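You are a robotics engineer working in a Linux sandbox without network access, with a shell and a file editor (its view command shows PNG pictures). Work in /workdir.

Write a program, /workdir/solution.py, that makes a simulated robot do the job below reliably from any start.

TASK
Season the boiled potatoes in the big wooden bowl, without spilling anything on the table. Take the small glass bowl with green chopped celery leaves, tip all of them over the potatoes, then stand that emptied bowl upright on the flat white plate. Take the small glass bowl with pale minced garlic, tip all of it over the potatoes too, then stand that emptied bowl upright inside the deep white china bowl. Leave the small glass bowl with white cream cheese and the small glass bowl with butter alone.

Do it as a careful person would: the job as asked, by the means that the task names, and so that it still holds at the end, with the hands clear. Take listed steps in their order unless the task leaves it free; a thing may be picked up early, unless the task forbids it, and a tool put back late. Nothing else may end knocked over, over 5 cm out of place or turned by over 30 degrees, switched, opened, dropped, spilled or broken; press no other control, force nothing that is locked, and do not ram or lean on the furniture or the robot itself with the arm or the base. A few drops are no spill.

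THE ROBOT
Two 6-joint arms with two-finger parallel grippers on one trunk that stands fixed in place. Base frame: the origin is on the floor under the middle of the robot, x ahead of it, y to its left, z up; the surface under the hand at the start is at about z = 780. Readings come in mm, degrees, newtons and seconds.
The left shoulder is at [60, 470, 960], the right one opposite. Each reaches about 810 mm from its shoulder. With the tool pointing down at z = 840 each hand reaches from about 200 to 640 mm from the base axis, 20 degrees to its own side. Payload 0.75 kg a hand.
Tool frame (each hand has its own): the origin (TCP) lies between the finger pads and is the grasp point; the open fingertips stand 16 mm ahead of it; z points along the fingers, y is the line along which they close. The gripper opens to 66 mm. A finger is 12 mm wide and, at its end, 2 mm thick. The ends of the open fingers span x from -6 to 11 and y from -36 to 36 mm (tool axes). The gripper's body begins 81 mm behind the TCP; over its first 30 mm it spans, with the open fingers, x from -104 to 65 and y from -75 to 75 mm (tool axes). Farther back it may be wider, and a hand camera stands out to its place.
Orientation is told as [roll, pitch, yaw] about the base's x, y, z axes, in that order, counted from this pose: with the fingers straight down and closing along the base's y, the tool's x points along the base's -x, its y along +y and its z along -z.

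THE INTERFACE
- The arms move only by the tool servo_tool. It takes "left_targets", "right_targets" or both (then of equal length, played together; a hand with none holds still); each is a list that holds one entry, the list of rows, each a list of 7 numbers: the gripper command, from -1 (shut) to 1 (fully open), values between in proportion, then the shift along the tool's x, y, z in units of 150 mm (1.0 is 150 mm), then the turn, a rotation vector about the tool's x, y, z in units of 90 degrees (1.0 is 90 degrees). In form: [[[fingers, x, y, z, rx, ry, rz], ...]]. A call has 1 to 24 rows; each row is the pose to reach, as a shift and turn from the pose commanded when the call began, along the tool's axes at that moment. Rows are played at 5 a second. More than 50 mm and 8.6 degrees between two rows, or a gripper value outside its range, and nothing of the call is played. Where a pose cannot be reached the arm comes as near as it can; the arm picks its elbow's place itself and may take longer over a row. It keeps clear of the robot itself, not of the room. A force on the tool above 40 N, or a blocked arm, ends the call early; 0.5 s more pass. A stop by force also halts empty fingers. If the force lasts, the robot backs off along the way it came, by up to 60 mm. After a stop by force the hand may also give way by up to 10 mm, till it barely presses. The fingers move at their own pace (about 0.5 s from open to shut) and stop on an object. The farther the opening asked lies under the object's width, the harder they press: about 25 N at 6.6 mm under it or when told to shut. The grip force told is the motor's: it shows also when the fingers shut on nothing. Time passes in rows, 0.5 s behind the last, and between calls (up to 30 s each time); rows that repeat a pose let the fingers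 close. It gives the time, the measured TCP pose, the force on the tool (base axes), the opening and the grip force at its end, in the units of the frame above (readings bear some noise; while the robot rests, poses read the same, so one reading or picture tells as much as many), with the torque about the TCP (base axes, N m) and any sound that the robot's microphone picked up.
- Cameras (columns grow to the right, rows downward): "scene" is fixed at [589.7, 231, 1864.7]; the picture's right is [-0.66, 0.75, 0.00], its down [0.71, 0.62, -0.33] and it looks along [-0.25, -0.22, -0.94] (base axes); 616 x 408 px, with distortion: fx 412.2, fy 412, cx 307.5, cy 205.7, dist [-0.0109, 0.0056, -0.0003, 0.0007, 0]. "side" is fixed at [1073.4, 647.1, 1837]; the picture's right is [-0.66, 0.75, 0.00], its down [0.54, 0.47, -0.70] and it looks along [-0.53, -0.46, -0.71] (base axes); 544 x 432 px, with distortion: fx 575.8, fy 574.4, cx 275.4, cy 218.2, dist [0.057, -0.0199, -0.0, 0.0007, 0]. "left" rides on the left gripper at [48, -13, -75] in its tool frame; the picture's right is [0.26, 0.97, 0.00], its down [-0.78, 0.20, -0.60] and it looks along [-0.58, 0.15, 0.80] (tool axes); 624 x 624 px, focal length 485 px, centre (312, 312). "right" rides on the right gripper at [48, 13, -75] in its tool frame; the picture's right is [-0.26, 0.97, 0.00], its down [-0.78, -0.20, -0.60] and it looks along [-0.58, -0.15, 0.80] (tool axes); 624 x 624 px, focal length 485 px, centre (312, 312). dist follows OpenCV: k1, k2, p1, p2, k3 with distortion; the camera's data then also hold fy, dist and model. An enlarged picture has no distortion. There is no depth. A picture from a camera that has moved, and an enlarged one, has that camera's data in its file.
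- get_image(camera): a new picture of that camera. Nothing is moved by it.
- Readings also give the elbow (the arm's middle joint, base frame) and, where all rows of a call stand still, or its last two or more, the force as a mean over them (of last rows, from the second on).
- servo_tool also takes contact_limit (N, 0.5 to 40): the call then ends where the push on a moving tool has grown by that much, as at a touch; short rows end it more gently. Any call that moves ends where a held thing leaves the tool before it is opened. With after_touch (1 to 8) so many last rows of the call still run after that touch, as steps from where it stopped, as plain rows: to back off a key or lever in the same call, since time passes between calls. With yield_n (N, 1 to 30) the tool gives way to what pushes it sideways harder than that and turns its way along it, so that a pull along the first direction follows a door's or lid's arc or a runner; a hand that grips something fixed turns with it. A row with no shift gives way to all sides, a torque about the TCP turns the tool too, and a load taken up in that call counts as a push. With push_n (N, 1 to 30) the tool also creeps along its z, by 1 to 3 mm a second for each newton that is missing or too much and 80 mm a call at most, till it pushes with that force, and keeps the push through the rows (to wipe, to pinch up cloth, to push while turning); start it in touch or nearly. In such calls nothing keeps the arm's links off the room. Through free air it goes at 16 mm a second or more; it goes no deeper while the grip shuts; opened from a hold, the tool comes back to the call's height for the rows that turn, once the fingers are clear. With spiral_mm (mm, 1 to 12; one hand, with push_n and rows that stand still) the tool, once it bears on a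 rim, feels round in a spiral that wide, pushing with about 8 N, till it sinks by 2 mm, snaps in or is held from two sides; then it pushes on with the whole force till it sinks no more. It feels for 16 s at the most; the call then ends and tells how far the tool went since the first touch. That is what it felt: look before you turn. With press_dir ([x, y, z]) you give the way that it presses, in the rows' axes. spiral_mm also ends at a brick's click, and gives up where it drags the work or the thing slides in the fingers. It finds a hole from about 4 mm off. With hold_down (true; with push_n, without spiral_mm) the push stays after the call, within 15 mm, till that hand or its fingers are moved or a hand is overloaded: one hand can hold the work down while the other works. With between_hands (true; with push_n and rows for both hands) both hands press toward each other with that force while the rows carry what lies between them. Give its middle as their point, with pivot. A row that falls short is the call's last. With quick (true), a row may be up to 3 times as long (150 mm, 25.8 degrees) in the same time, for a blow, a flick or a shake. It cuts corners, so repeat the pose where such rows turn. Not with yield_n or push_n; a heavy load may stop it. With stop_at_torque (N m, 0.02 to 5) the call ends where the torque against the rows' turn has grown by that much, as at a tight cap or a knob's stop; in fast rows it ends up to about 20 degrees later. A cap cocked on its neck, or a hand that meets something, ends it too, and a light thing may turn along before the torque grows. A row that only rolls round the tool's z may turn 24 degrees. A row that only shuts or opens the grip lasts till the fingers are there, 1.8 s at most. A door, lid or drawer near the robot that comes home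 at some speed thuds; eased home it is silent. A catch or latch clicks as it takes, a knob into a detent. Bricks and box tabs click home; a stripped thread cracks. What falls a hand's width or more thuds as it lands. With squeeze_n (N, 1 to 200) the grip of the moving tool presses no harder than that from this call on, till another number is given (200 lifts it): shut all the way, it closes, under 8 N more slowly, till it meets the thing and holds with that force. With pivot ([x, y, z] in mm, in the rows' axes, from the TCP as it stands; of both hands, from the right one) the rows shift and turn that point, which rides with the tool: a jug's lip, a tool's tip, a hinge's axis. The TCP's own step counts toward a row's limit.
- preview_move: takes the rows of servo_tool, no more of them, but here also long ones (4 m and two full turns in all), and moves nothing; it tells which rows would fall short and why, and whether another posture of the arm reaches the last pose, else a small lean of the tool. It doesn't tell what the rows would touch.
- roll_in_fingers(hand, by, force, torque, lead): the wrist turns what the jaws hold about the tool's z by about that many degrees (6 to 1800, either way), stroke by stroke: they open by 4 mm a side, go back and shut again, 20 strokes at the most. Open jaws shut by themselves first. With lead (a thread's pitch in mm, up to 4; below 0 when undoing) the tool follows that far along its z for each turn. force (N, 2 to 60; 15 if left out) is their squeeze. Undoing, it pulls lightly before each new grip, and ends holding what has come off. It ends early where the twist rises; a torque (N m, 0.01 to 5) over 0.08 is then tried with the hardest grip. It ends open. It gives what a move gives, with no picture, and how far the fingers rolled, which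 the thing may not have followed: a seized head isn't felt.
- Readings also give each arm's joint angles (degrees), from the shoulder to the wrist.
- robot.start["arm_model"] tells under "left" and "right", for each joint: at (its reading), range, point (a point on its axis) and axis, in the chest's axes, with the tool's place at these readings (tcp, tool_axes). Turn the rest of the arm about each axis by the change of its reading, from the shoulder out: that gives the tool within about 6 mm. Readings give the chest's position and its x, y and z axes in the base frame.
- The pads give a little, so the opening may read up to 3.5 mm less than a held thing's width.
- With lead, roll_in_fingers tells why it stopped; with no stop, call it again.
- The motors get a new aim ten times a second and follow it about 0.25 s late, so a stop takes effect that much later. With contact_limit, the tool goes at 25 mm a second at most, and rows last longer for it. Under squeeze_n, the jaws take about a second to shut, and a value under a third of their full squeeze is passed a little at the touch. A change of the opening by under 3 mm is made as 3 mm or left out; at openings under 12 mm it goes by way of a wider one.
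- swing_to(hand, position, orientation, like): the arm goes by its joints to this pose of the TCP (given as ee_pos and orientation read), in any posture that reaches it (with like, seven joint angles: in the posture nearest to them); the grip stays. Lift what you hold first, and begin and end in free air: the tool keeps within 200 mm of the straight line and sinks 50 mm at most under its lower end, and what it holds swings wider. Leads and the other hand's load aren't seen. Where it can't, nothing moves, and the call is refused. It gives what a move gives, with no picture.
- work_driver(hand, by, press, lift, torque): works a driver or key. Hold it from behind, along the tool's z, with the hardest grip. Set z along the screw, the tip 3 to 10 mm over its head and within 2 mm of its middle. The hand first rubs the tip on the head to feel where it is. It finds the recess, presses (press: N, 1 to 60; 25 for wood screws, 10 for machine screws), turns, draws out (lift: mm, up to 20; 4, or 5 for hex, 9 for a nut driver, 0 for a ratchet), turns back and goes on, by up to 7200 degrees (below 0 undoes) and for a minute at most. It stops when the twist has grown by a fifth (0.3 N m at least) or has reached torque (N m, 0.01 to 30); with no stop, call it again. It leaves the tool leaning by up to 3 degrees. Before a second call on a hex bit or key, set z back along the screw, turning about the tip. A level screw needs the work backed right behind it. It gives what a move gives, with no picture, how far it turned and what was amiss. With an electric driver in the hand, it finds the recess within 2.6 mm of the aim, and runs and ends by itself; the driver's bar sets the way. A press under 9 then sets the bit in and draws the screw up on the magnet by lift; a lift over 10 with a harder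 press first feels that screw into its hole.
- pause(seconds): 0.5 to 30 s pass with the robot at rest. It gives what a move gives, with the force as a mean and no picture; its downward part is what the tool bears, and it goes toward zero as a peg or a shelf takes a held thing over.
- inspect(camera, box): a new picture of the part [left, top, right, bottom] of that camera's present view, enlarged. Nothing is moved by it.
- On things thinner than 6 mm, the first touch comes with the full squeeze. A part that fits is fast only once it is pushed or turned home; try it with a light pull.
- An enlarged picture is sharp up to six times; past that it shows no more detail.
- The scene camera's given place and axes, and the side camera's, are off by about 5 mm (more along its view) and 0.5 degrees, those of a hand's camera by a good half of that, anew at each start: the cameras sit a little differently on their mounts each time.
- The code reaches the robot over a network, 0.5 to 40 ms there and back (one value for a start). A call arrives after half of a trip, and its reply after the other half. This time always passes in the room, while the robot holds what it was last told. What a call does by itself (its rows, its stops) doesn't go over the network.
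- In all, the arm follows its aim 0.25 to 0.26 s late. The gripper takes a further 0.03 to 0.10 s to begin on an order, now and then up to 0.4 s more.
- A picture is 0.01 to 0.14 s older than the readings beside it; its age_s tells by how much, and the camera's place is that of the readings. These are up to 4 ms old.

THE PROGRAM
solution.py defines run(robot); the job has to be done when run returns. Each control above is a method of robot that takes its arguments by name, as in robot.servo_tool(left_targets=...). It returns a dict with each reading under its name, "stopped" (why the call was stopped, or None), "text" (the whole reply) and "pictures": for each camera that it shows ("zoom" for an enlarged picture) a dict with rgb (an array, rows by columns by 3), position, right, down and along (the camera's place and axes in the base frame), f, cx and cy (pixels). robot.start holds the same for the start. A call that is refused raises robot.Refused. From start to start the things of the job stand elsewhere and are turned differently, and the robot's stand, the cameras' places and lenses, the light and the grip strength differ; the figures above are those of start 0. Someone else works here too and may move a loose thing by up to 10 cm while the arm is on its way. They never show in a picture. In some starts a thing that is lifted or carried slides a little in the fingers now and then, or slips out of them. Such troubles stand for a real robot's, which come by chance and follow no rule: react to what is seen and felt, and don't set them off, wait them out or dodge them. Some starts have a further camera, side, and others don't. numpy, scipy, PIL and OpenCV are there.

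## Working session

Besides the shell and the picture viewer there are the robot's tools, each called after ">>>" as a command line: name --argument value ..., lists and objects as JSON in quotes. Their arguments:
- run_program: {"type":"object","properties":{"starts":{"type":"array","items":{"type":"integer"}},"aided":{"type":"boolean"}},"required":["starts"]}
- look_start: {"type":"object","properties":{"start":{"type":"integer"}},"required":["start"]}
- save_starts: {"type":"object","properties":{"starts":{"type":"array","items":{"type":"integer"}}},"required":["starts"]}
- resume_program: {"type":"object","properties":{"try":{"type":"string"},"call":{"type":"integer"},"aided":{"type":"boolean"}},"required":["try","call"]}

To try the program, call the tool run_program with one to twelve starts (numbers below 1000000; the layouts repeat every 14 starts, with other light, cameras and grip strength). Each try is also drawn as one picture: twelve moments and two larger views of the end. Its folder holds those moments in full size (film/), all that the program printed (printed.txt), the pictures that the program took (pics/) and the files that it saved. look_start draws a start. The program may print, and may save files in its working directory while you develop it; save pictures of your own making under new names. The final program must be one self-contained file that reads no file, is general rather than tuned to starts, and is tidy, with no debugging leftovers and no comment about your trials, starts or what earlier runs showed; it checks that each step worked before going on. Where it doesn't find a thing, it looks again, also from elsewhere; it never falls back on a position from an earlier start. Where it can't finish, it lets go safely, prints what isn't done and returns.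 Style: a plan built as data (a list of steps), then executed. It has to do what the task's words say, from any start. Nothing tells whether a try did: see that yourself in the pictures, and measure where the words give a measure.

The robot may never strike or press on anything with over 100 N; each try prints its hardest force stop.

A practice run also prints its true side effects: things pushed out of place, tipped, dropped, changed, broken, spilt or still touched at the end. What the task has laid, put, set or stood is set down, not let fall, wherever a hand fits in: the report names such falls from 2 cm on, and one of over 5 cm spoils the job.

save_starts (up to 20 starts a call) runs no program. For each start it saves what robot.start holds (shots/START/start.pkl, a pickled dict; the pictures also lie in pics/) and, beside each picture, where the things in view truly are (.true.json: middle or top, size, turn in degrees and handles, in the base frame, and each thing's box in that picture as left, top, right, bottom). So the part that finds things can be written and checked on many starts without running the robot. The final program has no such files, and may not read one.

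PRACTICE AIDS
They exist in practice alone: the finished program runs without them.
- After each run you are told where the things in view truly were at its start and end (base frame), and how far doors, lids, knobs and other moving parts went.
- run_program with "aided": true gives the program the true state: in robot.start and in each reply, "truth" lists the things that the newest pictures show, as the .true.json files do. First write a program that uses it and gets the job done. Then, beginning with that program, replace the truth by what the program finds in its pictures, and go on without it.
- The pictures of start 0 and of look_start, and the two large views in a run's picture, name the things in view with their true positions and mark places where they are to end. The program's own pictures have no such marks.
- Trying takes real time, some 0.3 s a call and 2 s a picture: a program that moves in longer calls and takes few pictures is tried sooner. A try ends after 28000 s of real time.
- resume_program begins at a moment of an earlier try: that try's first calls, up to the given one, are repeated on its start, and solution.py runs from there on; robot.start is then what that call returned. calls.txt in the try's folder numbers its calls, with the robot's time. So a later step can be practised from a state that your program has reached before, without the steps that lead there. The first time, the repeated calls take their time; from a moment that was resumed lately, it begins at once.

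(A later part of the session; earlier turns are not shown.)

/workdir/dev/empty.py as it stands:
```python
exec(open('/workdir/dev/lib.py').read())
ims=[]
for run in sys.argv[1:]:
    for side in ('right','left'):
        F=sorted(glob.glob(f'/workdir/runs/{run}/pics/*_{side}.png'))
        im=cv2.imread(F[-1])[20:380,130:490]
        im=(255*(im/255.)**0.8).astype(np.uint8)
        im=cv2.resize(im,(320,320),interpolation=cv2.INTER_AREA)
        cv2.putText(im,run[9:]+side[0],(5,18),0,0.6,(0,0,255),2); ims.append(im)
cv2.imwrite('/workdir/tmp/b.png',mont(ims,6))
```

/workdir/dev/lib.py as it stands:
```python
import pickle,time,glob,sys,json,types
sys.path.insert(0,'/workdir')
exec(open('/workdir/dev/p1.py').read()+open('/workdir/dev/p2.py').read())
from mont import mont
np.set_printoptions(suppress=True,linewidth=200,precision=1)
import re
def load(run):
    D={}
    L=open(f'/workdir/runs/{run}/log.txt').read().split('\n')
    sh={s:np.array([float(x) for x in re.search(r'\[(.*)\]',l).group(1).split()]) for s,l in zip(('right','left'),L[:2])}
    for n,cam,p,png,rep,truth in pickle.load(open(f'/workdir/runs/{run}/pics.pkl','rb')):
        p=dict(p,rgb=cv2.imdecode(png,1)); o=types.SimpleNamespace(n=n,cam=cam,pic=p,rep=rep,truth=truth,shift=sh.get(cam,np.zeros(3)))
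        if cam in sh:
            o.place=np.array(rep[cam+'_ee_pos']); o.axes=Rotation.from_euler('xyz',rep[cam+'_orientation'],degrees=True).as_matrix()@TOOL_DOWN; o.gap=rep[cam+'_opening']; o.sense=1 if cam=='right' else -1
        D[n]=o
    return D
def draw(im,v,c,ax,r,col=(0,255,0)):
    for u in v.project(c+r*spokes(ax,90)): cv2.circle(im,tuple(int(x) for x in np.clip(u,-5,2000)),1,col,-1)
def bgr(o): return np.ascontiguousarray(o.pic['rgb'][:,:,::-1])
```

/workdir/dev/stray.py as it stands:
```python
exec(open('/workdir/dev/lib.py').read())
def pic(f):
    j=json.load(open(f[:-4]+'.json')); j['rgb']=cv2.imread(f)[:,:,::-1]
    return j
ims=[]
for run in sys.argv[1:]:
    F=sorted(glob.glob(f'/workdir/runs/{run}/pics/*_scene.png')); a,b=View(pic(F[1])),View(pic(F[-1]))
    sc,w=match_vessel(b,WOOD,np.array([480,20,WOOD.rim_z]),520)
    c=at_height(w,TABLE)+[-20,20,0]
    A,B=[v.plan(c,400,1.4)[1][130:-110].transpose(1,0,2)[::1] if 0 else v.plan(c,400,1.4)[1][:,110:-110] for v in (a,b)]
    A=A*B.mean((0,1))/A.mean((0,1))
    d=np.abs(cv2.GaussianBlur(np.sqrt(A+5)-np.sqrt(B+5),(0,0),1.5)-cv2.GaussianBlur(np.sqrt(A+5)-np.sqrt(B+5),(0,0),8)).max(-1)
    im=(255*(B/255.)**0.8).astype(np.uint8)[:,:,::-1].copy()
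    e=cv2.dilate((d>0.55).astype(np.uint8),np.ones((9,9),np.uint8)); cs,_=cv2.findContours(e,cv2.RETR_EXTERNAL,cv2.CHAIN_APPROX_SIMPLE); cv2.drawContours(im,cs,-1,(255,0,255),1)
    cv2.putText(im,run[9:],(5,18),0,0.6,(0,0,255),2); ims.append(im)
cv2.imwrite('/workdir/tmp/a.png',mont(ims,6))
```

>>> run_program --starts '[184,185,186,187,188,189,190,191,192,193,194,195]'

```text
start 184: the program ran to its end; ended at 180 s after 123 calls; force stops 0; side effects: none; picture: runs/123_start184/film.png
truly, at the start (base frame, mm): small glass bowl middle [550.0, -230.0, 801.0], turned -90.0 degrees; wooden bowl middle [530.0, 0.0, 822.0], turned -90.0 degrees; side plate middle [372.0, -261.0, 790.0], turned -89.0 degrees; small glass bowl middle [543.0, 277.0, 801.0], turned -84.0 degrees; serving dish middle [358.0, 255.0, 814.0], turned 161.0 degrees; serving spoon middle [434.0, -4.0, 845.0], turned -134.0 degrees; potato piece middle [457.0, 11.0, 798.0], turned -89.0 degrees; potato piece middle [481.0, -2.0, 815.0], turned -97.0 degrees; potato piece middle [473.0, -19.0, 798.0], turned -93.0 degrees; potato piece middle [487.0, -59.0, 800.0], turned -90.0 degrees; potato piece middle [509.0, -40.0, 814.0], turned -89.0 degrees; potato piece middle [504.0, -75.0, 801.0], turned -92.0 degrees; potato piece middle [471.0, 25.0, 795.0], turned -89.0 degrees; potato piece middle [482.0, 5.0, 796.0], turned -92.0 degrees; potato piece middle [494.0, -38.0, 794.0], turned -98.0 degrees; potato piece middle [498.0, -21.0, 794.0], turned -89.0 degrees
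truly, at the end (base frame, mm): small glass bowl middle [377.0, -266.0, 807.0], turned -63.0 degrees; wooden bowl middle [530.0, 0.0, 822.0], turned -90.0 degrees; side plate middle [372.0, -261.0, 790.0], turned -90.0 degrees; small glass bowl middle [363.0, 253.0, 809.0], turned -117.0 degrees; serving dish middle [356.0, 258.0, 814.0], turned 162.0 degrees; teaspoon middle [620.0, 700.0, 787.0], turned -78.0 degrees; dish cloth middle [601.0, -701.0, 769.0], its own corners [[434.0, -573.0, 769.0], [471.0, -857.0, 769.0], [759.0, -825.0, 769.0], [721.0, -540.0, 770.0]], 100% lying open
truly, parts that move: kitchen scale tare button slides from 0 (shut) to 2 (open) mm: -0 at the start, -0 to -0 on the way, -0 at the end
Both bowls are emptied over the potatoes and stand in their places.

start 185: the program ran to its end; ended at 181 s after 123 calls; force stops 0; side effects: none; picture: runs/123_start185/film.png
truly, at the start (base frame, mm): small glass bowl middle [550.0, -230.0, 801.0], turned -90.0 degrees; wooden bowl middle [530.0, 0.0, 822.0], turned -90.0 degrees; side plate middle [395.0, -240.0, 790.0], turned -90.0 degrees; small glass bowl middle [545.0, 264.0, 801.0], turned 3.0 degrees; serving dish middle [366.0, 296.0, 814.0], turned -111.0 degrees; serving spoon middle [434.0, -4.0, 845.0], turned -134.0 degrees; potato piece middle [457.0, 11.0, 798.0], turned -89.0 degrees; potato piece middle [481.0, -3.0, 815.0], turned -97.0 degrees; potato piece middle [471.0, 25.0, 795.0], turned -89.0 degrees; potato piece middle [472.0, -20.0, 798.0], turned -93.0 degrees; potato piece middle [487.0, -60.0, 800.0], turned -90.0 degrees; potato piece middle [482.0, 5.0, 796.0], turned -92.0 degrees; potato piece middle [520.0, 45.0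, 814.0], turned -86.0 degrees; potato piece middle [509.0, -40.0, 814.0], turned -89.0 degrees; potato piece middle [502.0, 24.0, 797.0], turned -91.0 degrees; potato piece middle [513.0, 0.0, 811.0], turned -85.0 degrees
truly, at the end (base frame, mm): small glass bowl middle [397.0, -239.0, 807.0], turned -62.0 degrees; wooden bowl middle [530.0, 0.0, 822.0], turned -90.0 degrees; side plate middle [395.0, -240.0, 790.0], turned -90.0 degrees; small glass bowl middle [366.0, 303.0, 809.0], turned -8.0 degrees; serving dish middle [361.0, 303.0, 814.0], turned -109.0 degrees; dish cloth middle [601.0, -701.0, 769.0], its own corners [[434.0, -573.0, 769.0], [471.0, -858.0, 769.0], [759.0, -825.0, 769.0], [721.0, -540.0, 770.0]], 100% lying open; teaspoon middle [620.0, 700.0, 787.0], turned -78.0 degrees
truly, parts that move: kitchen scale tare button slides from 0 (shut) to 2 (open) mm: -0 at the start, -0 to -0 on the way, -0 at the end; salt spout flap turns from 0 (shut) to 55 (open) degrees: -0 at the start, -0 to -0 on the way, -0 at the end
Both bowls are emptied over the potatoes and stand in their places.

start 186: the program ran to its end; ended at 183 s after 123 calls; force stops 0; side effects: none; picture: runs/123_start186/film.png
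truly, at the start (base frame, mm): small glass bowl middle [500.0, -230.0, 801.0], turned -90.0 degrees; wooden bowl middle [480.0, 0.0, 822.0], turned -90.0 degrees; side plate middle [345.0, -240.0, 790.0], turned -90.0 degrees; small glass bowl middle [477.0, 334.0, 801.0], turned -55.0 degrees; serving dish middle [307.0, 306.0, 814.0], turned 73.0 degrees; serving spoon middle [384.0, -4.0, 845.0], turned -134.0 degrees; potato piece middle [431.0, -3.0, 815.0], turned -97.0 degrees; potato piece middle [437.0, -60.0, 800.0], turned -90.0 degrees; potato piece middle [407.0, 11.0, 798.0], turned -89.0 degrees; potato piece middle [422.0, -20.0, 798.0], turned -93.0 degrees; potato piece middle [459.0, -40.0, 814.0], turned -89.0 degrees; potato piece middle [454.0, -75.0, 801.0], turned -92.0 degrees; potato piece middle [421.0, 25.0, 795.0], turned -89.0 degrees; potato piece middle [444.0, -38.0, 794.0], turned -98.0 degrees; potato piece middle [481.0, -61.0, 814.0], turned -83.0 degrees; potato piece middle [432.0, 5.0, 796.0], turned -92.0 degrees
truly, at the end (base frame, mm): small glass bowl middle [344.0, -245.0, 807.0], turned -54.0 degrees; wooden bowl middle [480.0, 0.0, 822.0], turned -90.0 degrees; side plate middle [345.0, -240.0, 790.0], turned -90.0 degrees; small glass bowl middle [301.0, 313.0, 809.0], turned -10.0 degrees; serving dish middle [297.0, 308.0, 814.0], turned 72.0 degrees; teaspoon middle [570.0, 700.0, 787.0], turned -78.0 degrees; dish cloth middle [551.0, -701.0, 769.0], its own corners [[384.0, -573.0, 769.0], [421.0, -858.0, 769.0], [709.0, -825.0, 769.0], [671.0, -540.0, 770.0]], 100% lying open
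truly, parts that move: salt spout flap turns from 0 (shut) to 55 (open) degrees: -0 at the start, -0 to -0 on the way, -0 at the end
Both bowls are emptied over the potatoes and stand in their places.

start 187: the program ran to its end; ended at 176 s after 119 calls; force stops 0; side effects: none; picture: runs/123_start187/film.png
truly, at the start (base frame, mm): small glass bowl middle [500.0, -180.0, 801.0], turned -90.0 degrees; wooden bowl middle [480.0, 50.0, 822.0], turned -90.0 degrees; side plate middle [345.0, -190.0, 790.0], turned -90.0 degrees; small glass bowl middle [478.0, 346.0, 801.0], turned 94.0 degrees; serving dish middle [319.0, 395.0, 814.0], turned -16.0 degrees; serving spoon middle [384.0, 46.0, 845.0], turned -134.0 degrees; potato piece middle [431.0, 48.0, 815.0], turned -97.0 degrees; potato piece middle [437.0, -9.0, 800.0], turned -90.0 degrees; potato piece middle [423.0, 31.0, 798.0], turned -93.0 degrees; potato piece middle [459.0, 10.0, 814.0], turned -89.0 degrees; potato piece middle [407.0, 61.0, 798.0], turned -89.0 degrees; potato piece middle [454.0, -25.0, 801.0], turned -92.0 degrees; potato piece middle [444.0, 12.0, 794.0], turned -98.0 degrees; potato piece middle [481.0, -11.0, 814.0], turned -83.0 degrees; potato piece middle [463.0, 50.0, 811.0], turned -85.0 degrees; potato piece middle [448.0, 29.0, 794.0], turned -89.0 degrees
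truly, at the end (base frame, mm): small glass bowl middle [351.0, -196.0, 807.0], turned -52.0 degrees; wooden bowl middle [480.0, 50.0, 822.0], turned -90.0 degrees; side plate middle [345.0, -190.0, 790.0], turned -90.0 degrees; small glass bowl middle [324.0, 397.0, 809.0], turned 86.0 degrees; serving dish middle [319.0, 395.0, 814.0], turned -16.0 degrees; dish cloth middle [551.0, -651.0, 769.0], its own corners [[384.0, -523.0, 769.0], [421.0, -807.0, 769.0], [709.0, -775.0, 769.0], [671.0, -490.0, 770.0]], 100% lying open
Both bowls are emptied over the potatoes and stand in their places.

start 188: the program ran to its end; ended at 182 s after 125 calls; force stops 0; side effects: none; picture: runs/123_start188/film.png
truly, at the start (base frame, mm): small glass bowl middle [550.0, -180.0, 801.0], turned -90.0 degrees; wooden bowl middle [530.0, 50.0, 822.0], turned -90.0 degrees; side plate middle [395.0, -190.0, 790.0], turned -90.0 degrees; small glass bowl middle [534.0, 372.0, 801.0], turned -26.0 degrees; serving dish middle [361.0, 325.0, 814.0], turned -64.0 degrees; serving spoon middle [434.0, 46.0, 845.0], turned -134.0 degrees; potato piece middle [457.0, 61.0, 798.0], turned -89.0 degrees; potato piece middle [481.0, 47.0, 815.0], turned -97.0 degrees; potato piece middle [520.0, 95.0, 814.0], turned -86.0 degrees; potato piece middle [473.0, 30.0, 798.0], turned -93.0 degrees; potato piece middle [502.0, 74.0, 797.0], turned -91.0 degrees; potato piece middle [513.0, 50.0, 811.0], turned -85.0 degrees; potato piece middle [534.0, 72.0, 809.0], turned -97.0 degrees; potato piece middle [528.0, 92.0, 796.0], turned -89.0 degrees; potato piece middle [509.0, 10.0, 814.0], turned -89.0 degrees; potato piece middle [551.0, 119.0, 803.0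], turned -92.0 degrees
truly, at the end (base frame, mm): small glass bowl middle [392.0, -188.0, 807.0], turned -70.0 degrees; wooden bowl middle [530.0, 50.0, 822.0], turned -90.0 degrees; side plate middle [395.0, -190.0, 790.0], turned -90.0 degrees; small glass bowl middle [362.0, 325.0, 809.0], turned -43.0 degrees; serving dish middle [357.0, 328.0, 814.0], turned -63.0 degrees; dish cloth middle [601.0, -651.0, 769.0], its own corners [[434.0, -523.0, 769.0], [471.0, -808.0, 769.0], [759.0, -775.0, 769.0], [721.0, -490.0, 770.0]], 100% lying open; teaspoon middle [620.0, 750.0, 787.0], turned -78.0 degrees
truly, parts that move: kitchen scale tare button slides from 0 (shut) to 2 (open) mm: -0 at the start, -0 to -0 on the way, -0 at the end
Both bowls are emptied over the potatoes and stand in their places.

start 189: the program ran to its end; ended at 175 s after 122 calls; force stops 0; side effects: none; picture: runs/123_start189/film.png
truly, at the start (base frame, mm): small glass bowl middle [600.0, -230.0, 801.0], turned -90.0 degrees; wooden bowl middle [580.0, 0.0, 822.0], turned -90.0 degrees; side plate middle [445.0, -240.0, 790.0], turned -90.0 degrees; small glass bowl middle [588.0, 363.0, 801.0], turned -141.0 degrees; serving dish middle [407.0, 279.0, 814.0], turned -162.0 degrees; serving spoon middle [484.0, -4.0, 845.0], turned -134.0 degrees; potato piece middle [507.0, 11.0, 798.0], turned -89.0 degrees; potato piece middle [531.0, -3.0, 815.0], turned -97.0 degrees; potato piece middle [570.0, 45.0, 814.0], turned -86.0 degrees; potato piece middle [522.0, -20.0, 798.0], turned -93.0 degrees; potato piece middle [552.0, 24.0, 797.0], turned -91.0 degrees; potato piece middle [563.0, 0.0, 811.0], turned -85.0 degrees; potato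 piece middle [584.0, 22.0, 809.0], turned -97.0 degrees; potato piece middle [601.0, 69.0, 803.0], turned -92.0 degrees; potato piece middle [548.0, -22.0, 794.0], turned -89.0 degrees; potato piece middle [559.0, -40.0, 814.0], turned -89.0 degrees
truly, at the end (base frame, mm): small glass bowl middle [440.0, -246.0, 807.0], turned -78.0 degrees; wooden bowl middle [580.0, 0.0, 822.0], turned -90.0 degrees; side plate middle [445.0, -240.0, 790.0], turned -90.0 degrees; small glass bowl middle [418.0, 283.0, 809.0], turned -176.0 degrees; serving dish middle [410.0, 283.0, 814.0], turned -159.0 degrees; teaspoon middle [670.0, 700.0, 787.0], turned -78.0 degrees; dish cloth middle [651.0, -701.0, 769.0], its own corners [[484.0, -573.0, 769.0], [521.0, -858.0, 769.0], [809.0, -825.0, 769.0], [771.0, -540.0, 770.0]], 100% lying open
truly, parts that move: kitchen scale tare button slides from 0 (shut) to 2 (open) mm: -0 at the start, -0 to -0 on the way, -0 at the end
Both bowls are emptied over the potatoes and stand in their places.

start 190: the program ran to its end; ended at 179 s after 125 calls; force stops 0; side effects: none; picture: runs/123_start190/film.png
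truly, at the start (base frame, mm): small glass bowl middle [600.0, -180.0, 801.0], turned -90.0 degrees; wooden bowl middle [580.0, 50.0, 822.0], turned -90.0 degrees; side plate middle [445.0, -190.0, 790.0], turned -90.0 degrees; small glass bowl middle [593.0, 293.0, 801.0], turned -13.0 degrees; serving dish middle [410.0, 364.0, 814.0], turned 73.0 degrees; serving spoon middle [484.0, 46.0, 845.0], turned -134.0 degrees; potato piece middle [507.0, 61.0, 798.0], turned -89.0 degrees; potato piece middle [521.0, 75.0, 795.0], turned -89.0 degrees; potato piece middle [531.0, 48.0, 815.0], turned -97.0 degrees; potato piece middle [570.0, 95.0, 814.0], turned -86.0 degrees; potato piece middle [523.0, 31.0, 798.0], turned -93.0 degrees; potato piece middle [552.0, 74.0, 797.0], turned -91.0 degrees; potato piece middle [563.0, 50.0, 811.0], turned -85.0 degrees; potato piece middle [584.0, 72.0, 809.0], turned -97.0 degrees; potato piece middle [559.0, 10.0, 814.0], turned -89.0 degrees; potato piece middle [548.0, 29.0, 794.0], turned -89.0 degrees
truly, at the end (base frame, mm): small glass bowl middle [440.0, -190.0, 807.0], turned -81.0 degrees; wooden bowl middle [580.0, 50.0, 822.0], turned -90.0 degrees; side plate middle [445.0, -190.0, 790.0], turned -90.0 degrees; small glass bowl middle [408.0, 359.0, 809.0], turned -33.0 degrees; serving dish middle [403.0, 366.0, 814.0], turned 72.0 degrees; dish cloth middle [651.0, -651.0, 769.0], its own corners [[484.0, -523.0, 769.0], [521.0, -807.0, 769.0], [809.0, -775.0, 769.0], [771.0, -490.0, 770.0]], 100% lying open; teaspoon middle [670.0, 750.0, 787.0], turned -78.0 degrees
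Both bowls are emptied over the potatoes and stand in their places.

start 191: the program ran to its end; ended at 230 s after 167 calls; force stops 0; side effects: none; picture: runs/123_start191/film.png
truly, at the start (base frame, mm): small glass bowl middle [550.0, -230.0, 801.0], turned -90.0 degrees; wooden bowl middle [530.0, 0.0, 822.0], turned -90.0 degrees; side plate middle [395.0, -240.0, 790.0], turned -90.0 degrees; small glass bowl middle [530.0, 257.0, 801.0], turned 130.0 degrees; serving dish middle [380.0, 240.0, 814.0], turned -90.0 degrees; serving spoon middle [434.0, -4.0, 845.0], turned -134.0 degrees; potato piece middle [481.0, -3.0, 815.0], turned -97.0 degrees; potato piece middle [457.0, 11.0, 798.0], turned -89.0 degrees; potato piece middle [472.0, -20.0, 798.0], turned -93.0 degrees; potato piece middle [487.0, -60.0, 800.0], turned -90.0 degrees; potato piece middle [471.0, 25.0, 795.0], turned -89.0 degrees; potato piece middle [520.0, 45.0, 814.0], turned -86.0 degrees; potato piece middle [509.0, -40.0, 814.0], turned -89.0 degrees; potato piece middle [504.0, -75.0, 801.0], turned -92.0 degrees; potato piece middle [494.0, -38.0, 794.0], turned -98.0 degrees; potato piece middle [502.0, 24.0, 797.0], turned -91.0 degrees
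truly, at the end (base frame, mm): small glass bowl middle [394.0, -241.0, 807.0], turned -68.0 degrees; wooden bowl middle [530.0, 0.0, 822.0], turned -90.0 degrees; side plate middle [395.0, -240.0, 790.0], turned -90.0 degrees; small glass bowl middle [384.0, 238.0, 809.0], turned 130.0 degrees; serving dish middle [377.0, 244.0, 814.0], turned -88.0 degrees; teaspoon middle [620.0, 700.0, 787.0], turned -78.0 degrees; dish cloth middle [601.0, -701.0, 769.0], its own corners [[434.0, -573.0, 769.0], [471.0, -858.0, 769.0], [759.0, -825.0, 769.0], [721.0, -540.0, 770.0]], 100% lying open
truly, parts that move: kitchen scale tare button slides from 0 (shut) to 2 (open) mm: -0 at the start, -0 to -0 on the way, -0 at the end; salt spout flap turns from 0 (shut) to 55 (open) degrees: -0 at the start, -0 to -0 on the way, -0 at the end
Trouble: the garlic bowl has slid in the fingers.
Both bowls are emptied over the potatoes and stand in their places.

start 192: the program ran to its end; ended at 181 s after 124 calls; force stops 0; side effects: none; picture: runs/123_start192/film.png
truly, at the start (base frame, mm): small glass bowl middle [600.0, -230.0, 801.0], turned -90.0 degrees; wooden bowl middle [580.0, 0.0, 822.0], turned -90.0 degrees; side plate middle [426.0, -287.0, 790.0], turned -102.0 degrees; small glass bowl middle [584.0, 313.0, 801.0], turned 74.0 degrees; serving dish middle [417.0, 321.0, 814.0], turned 1.0 degrees; serving spoon middle [484.0, -4.0, 845.0], turned -134.0 degrees; potato piece middle [507.0, 11.0, 798.0], turned -89.0 degrees; potato piece middle [531.0, -3.0, 815.0], turned -97.0 degrees; potato piece middle [522.0, -20.0, 798.0], turned -93.0 degrees; potato piece middle [537.0, -60.0, 800.0], turned -90.0 degrees; potato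 piece middle [559.0, -40.0, 814.0], turned -89.0 degrees; potato piece middle [521.0, 25.0, 795.0], turned -89.0 degrees; potato piece middle [554.0, -75.0, 801.0], turned -92.0 degrees; potato piece middle [544.0, -38.0, 794.0], turned -98.0 degrees; potato piece middle [548.0, -22.0, 794.0], turned -89.0 degrees; potato piece middle [563.0, 0.0, 811.0], turned -85.0 degrees
truly, at the end (base frame, mm): small glass bowl middle [423.0, -284.0, 807.0], turned -72.0 degrees; wooden bowl middle [580.0, 0.0, 822.0], turned -90.0 degrees; side plate middle [426.0, -287.0, 790.0], turned -102.0 degrees; small glass bowl middle [421.0, 324.0, 809.0], turned 73.0 degrees; serving dish middle [412.0, 326.0, 814.0], turned 4.0 degrees; dish cloth middle [651.0, -701.0, 769.0], its own corners [[484.0, -573.0, 769.0], [521.0, -858.0, 769.0], [809.0, -825.0, 769.0], [771.0, -540.0, 770.0]], 100% lying open; teaspoon middle [670.0, 700.0, 787.0], turned -78.0 degrees
truly, parts that move: kitchen scale tare button slides from 0 (shut) to 2 (open) mm: -0 at the start, -0 to -0 on the way, -0 at the end
Both bowls are emptied over the potatoes and stand in their places.

start 193: the program ran to its end; ended at 173 s after 123 calls; force stops 0; side effects: none; picture: runs/123_start193/film.png
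truly, at the start (base frame, mm): small glass bowl middle [600.0, -180.0, 801.0], turned -90.0 degrees; wooden bowl middle [580.0, 50.0, 822.0], turned -90.0 degrees; side plate middle [445.0, -190.0, 790.0], turned -90.0 degrees; small glass bowl middle [590.0, 359.0, 801.0], turned -176.0 degrees; serving dish middle [428.0, 317.0, 814.0], turned -56.0 degrees; serving spoon middle [484.0, 46.0, 845.0], turned -134.0 degrees; potato piece middle [507.0, 61.0, 798.0], turned -89.0 degrees; potato piece middle [521.0, 75.0, 795.0], turned -89.0 degrees; potato piece middle [531.0, 48.0, 815.0], turned -97.0 degrees; potato piece middle [570.0, 95.0, 814.0], turned -86.0 degrees; potato piece middle [523.0, 31.0, 798.0], turned -93.0 degrees; potato piece middle [552.0, 74.0, 797.0], turned -91.0 degrees; potato piece middle [563.0, 50.0, 811.0], turned -85.0 degrees; potato piece middle [578.0, 92.0, 796.0], turned -89.0 degrees; potato piece middle [559.0, 10.0, 814.0], turned -89.0 degrees; potato piece middle [548.0, 29.0, 794.0], turned -89.0 degrees
truly, at the end (base frame, mm): small glass bowl middle [450.0, -195.0, 807.0], turned -81.0 degrees; wooden bowl middle [580.0, 50.0, 822.0], turned -90.0 degrees; side plate middle [445.0, -190.0, 790.0], turned -90.0 degrees; small glass bowl middle [433.0, 317.0, 809.0], turned 171.0 degrees; serving dish middle [425.0, 319.0, 814.0], turned -54.0 degrees; dish cloth middle [651.0, -651.0, 769.0], its own corners [[484.0, -523.0, 769.0], [521.0, -807.0, 769.0], [809.0, -775.0, 769.0], [771.0, -490.0, 770.0]], 100% lying open; teaspoon middle [670.0, 750.0, 787.0], turned -78.0 degrees
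truly, parts that move: kitchen scale tare button slides from 0 (shut) to 2 (open) mm: -0 at the start, -0 to -0 on the way, -0 at the end
Both bowls are emptied over the potatoes and stand in their places.

start 194: the program ran to its end; ended at 181 s after 124 calls; force stops 0; side effects: none; picture: runs/123_start194/film.png
truly, at the start (base frame, mm): small glass bowl middle [550.0, -230.0, 801.0], turned -90.0 degrees; wooden bowl middle [530.0, 0.0, 822.0], turned -90.0 degrees; side plate middle [395.0, -240.0, 790.0], turned -90.0 degrees; small glass bowl middle [540.0, 230.0, 801.0], turned -90.0 degrees; serving dish middle [402.0, 280.0, 814.0], turned -88.0 degrees; serving spoon middle [434.0, -4.0, 845.0], turned -134.0 degrees; potato piece middle [487.0, -59.0, 800.0], turned -90.0 degrees; potato piece middle [504.0, -75.0, 801.0], turned -92.0 degrees; potato piece middle [509.0, -40.0, 814.0], turned -89.0 degrees; potato piece middle [481.0, -2.0, 815.0], turned -97.0 degrees; potato piece middle [473.0, -19.0, 798.0], turned -93.0 degrees; potato piece middle [457.0, 11.0, 798.0], turned -89.0 degrees; potato piece middle [539.0, -93.0, 807.0], turned -90.0 degrees; potato piece middle [531.0, -61.0, 814.0], turned -83.0 degrees; potato piece middle [520.0, -66.0, 793.0], turned -90.0 degrees; potato piece middle [471.0, 25.0, 795.0], turned -89.0 degrees
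truly, at the end (base frame, mm): small glass bowl middle [396.0, -244.0, 807.0], turned -67.0 degrees; wooden bowl middle [530.0, 0.0, 822.0], turned -90.0 degrees; side plate middle [395.0, -240.0, 790.0], turned -90.0 degrees; small glass bowl middle [395.0, 282.0, 809.0], turned -70.0 degrees; serving dish middle [393.0, 287.0, 814.0], turned -89.0 degrees; dish cloth middle [601.0, -701.0, 769.0], its own corners [[434.0, -573.0, 769.0], [471.0, -857.0, 769.0], [759.0, -825.0, 769.0], [721.0, -540.0, 770.0]], 100% lying open; teaspoon middle [620.0, 700.0, 787.0], turned -78.0 degrees
truly, parts that move: kitchen scale tare button slides from 0 (shut) to 2 (open) mm: -0 at the start, -0 to -0 on the way, -0 at the end; salt spout flap turns from 0 (shut) to 55 (open) degrees: -0 at the start, -0 to -0 on the way, -0 at the end
Both bowls are emptied over the potatoes and stand in their places.

start 195: the program ran to its end; ended at 175 s after 124 calls; force stops 0; side effects: none; picture: runs/123_start195/film.png
truly, at the start (base frame, mm): small glass bowl middle [600.0, -180.0, 801.0], turned -90.0 degrees; wooden bowl middle [580.0, 50.0, 822.0], turned -90.0 degrees; side plate middle [425.0, -238.0, 790.0], turned -100.0 degrees; small glass bowl middle [590.0, 264.0, 801.0], turned -170.0 degrees; serving dish middle [426.0, 400.0, 814.0], turned -78.0 degrees; serving spoon middle [484.0, 46.0, 845.0], turned -134.0 degrees; potato piece middle [507.0, 61.0, 798.0], turned -89.0 degrees; potato piece middle [531.0, 47.0, 815.0], turned -97.0 degrees; potato piece middle [521.0, 75.0, 795.0], turned -89.0 degrees; potato piece middle [537.0, -10.0, 800.0], turned -90.0 degrees; potato piece middle [523.0, 30.0, 798.0], turned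 -93.0 degrees; potato piece middle [554.0, -25.0, 801.0], turned -92.0 degrees; potato piece middle [559.0, 10.0, 814.0], turned -89.0 degrees; potato piece middle [570.0, 95.0, 814.0], turned -86.0 degrees; potato piece middle [552.0, 74.0, 797.0], turned -91.0 degrees; potato piece middle [544.0, 12.0, 794.0], turned -98.0 degrees
truly, at the end (base frame, mm): small glass bowl middle [425.0, -239.0, 807.0], turned -74.0 degrees; wooden bowl middle [580.0, 50.0, 822.0], turned -90.0 degrees; side plate middle [425.0, -238.0, 790.0], turned -100.0 degrees; small glass bowl middle [433.0, 401.0, 809.0], turned 179.0 degrees; serving dish middle [425.0, 403.0, 814.0], turned -75.0 degrees; dish cloth middle [651.0, -651.0, 769.0], its own corners [[484.0, -523.0, 769.0], [521.0, -808.0, 769.0], [809.0, -775.0, 769.0], [771.0, -490.0, 770.0]], 100% lying open; teaspoon middle [670.0, 750.0, 787.0], turned -78.0 degrees
Both bowls are emptied over the potatoes and stand in their places.
```

```bash
cd /workdir && R=$(cd runs; ls -d 123_*) && python3 dev/empty.py $R && rm -f tmp/a.png && python3 dev/specks.py $R; [ -f tmp/a.png ] && cp tmp/a.png tmp/c.png; python3 dev/stray.py $R
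```

```text
123_start184 []
123_start185 []
123_start186 []
123_start187 []
123_start188 []
123_start189 []
123_start190 []
123_start191 []
123_start192 []
123_start193 []
123_start194 []
123_start195 [([154.0, -84.0], 0.09)]
```

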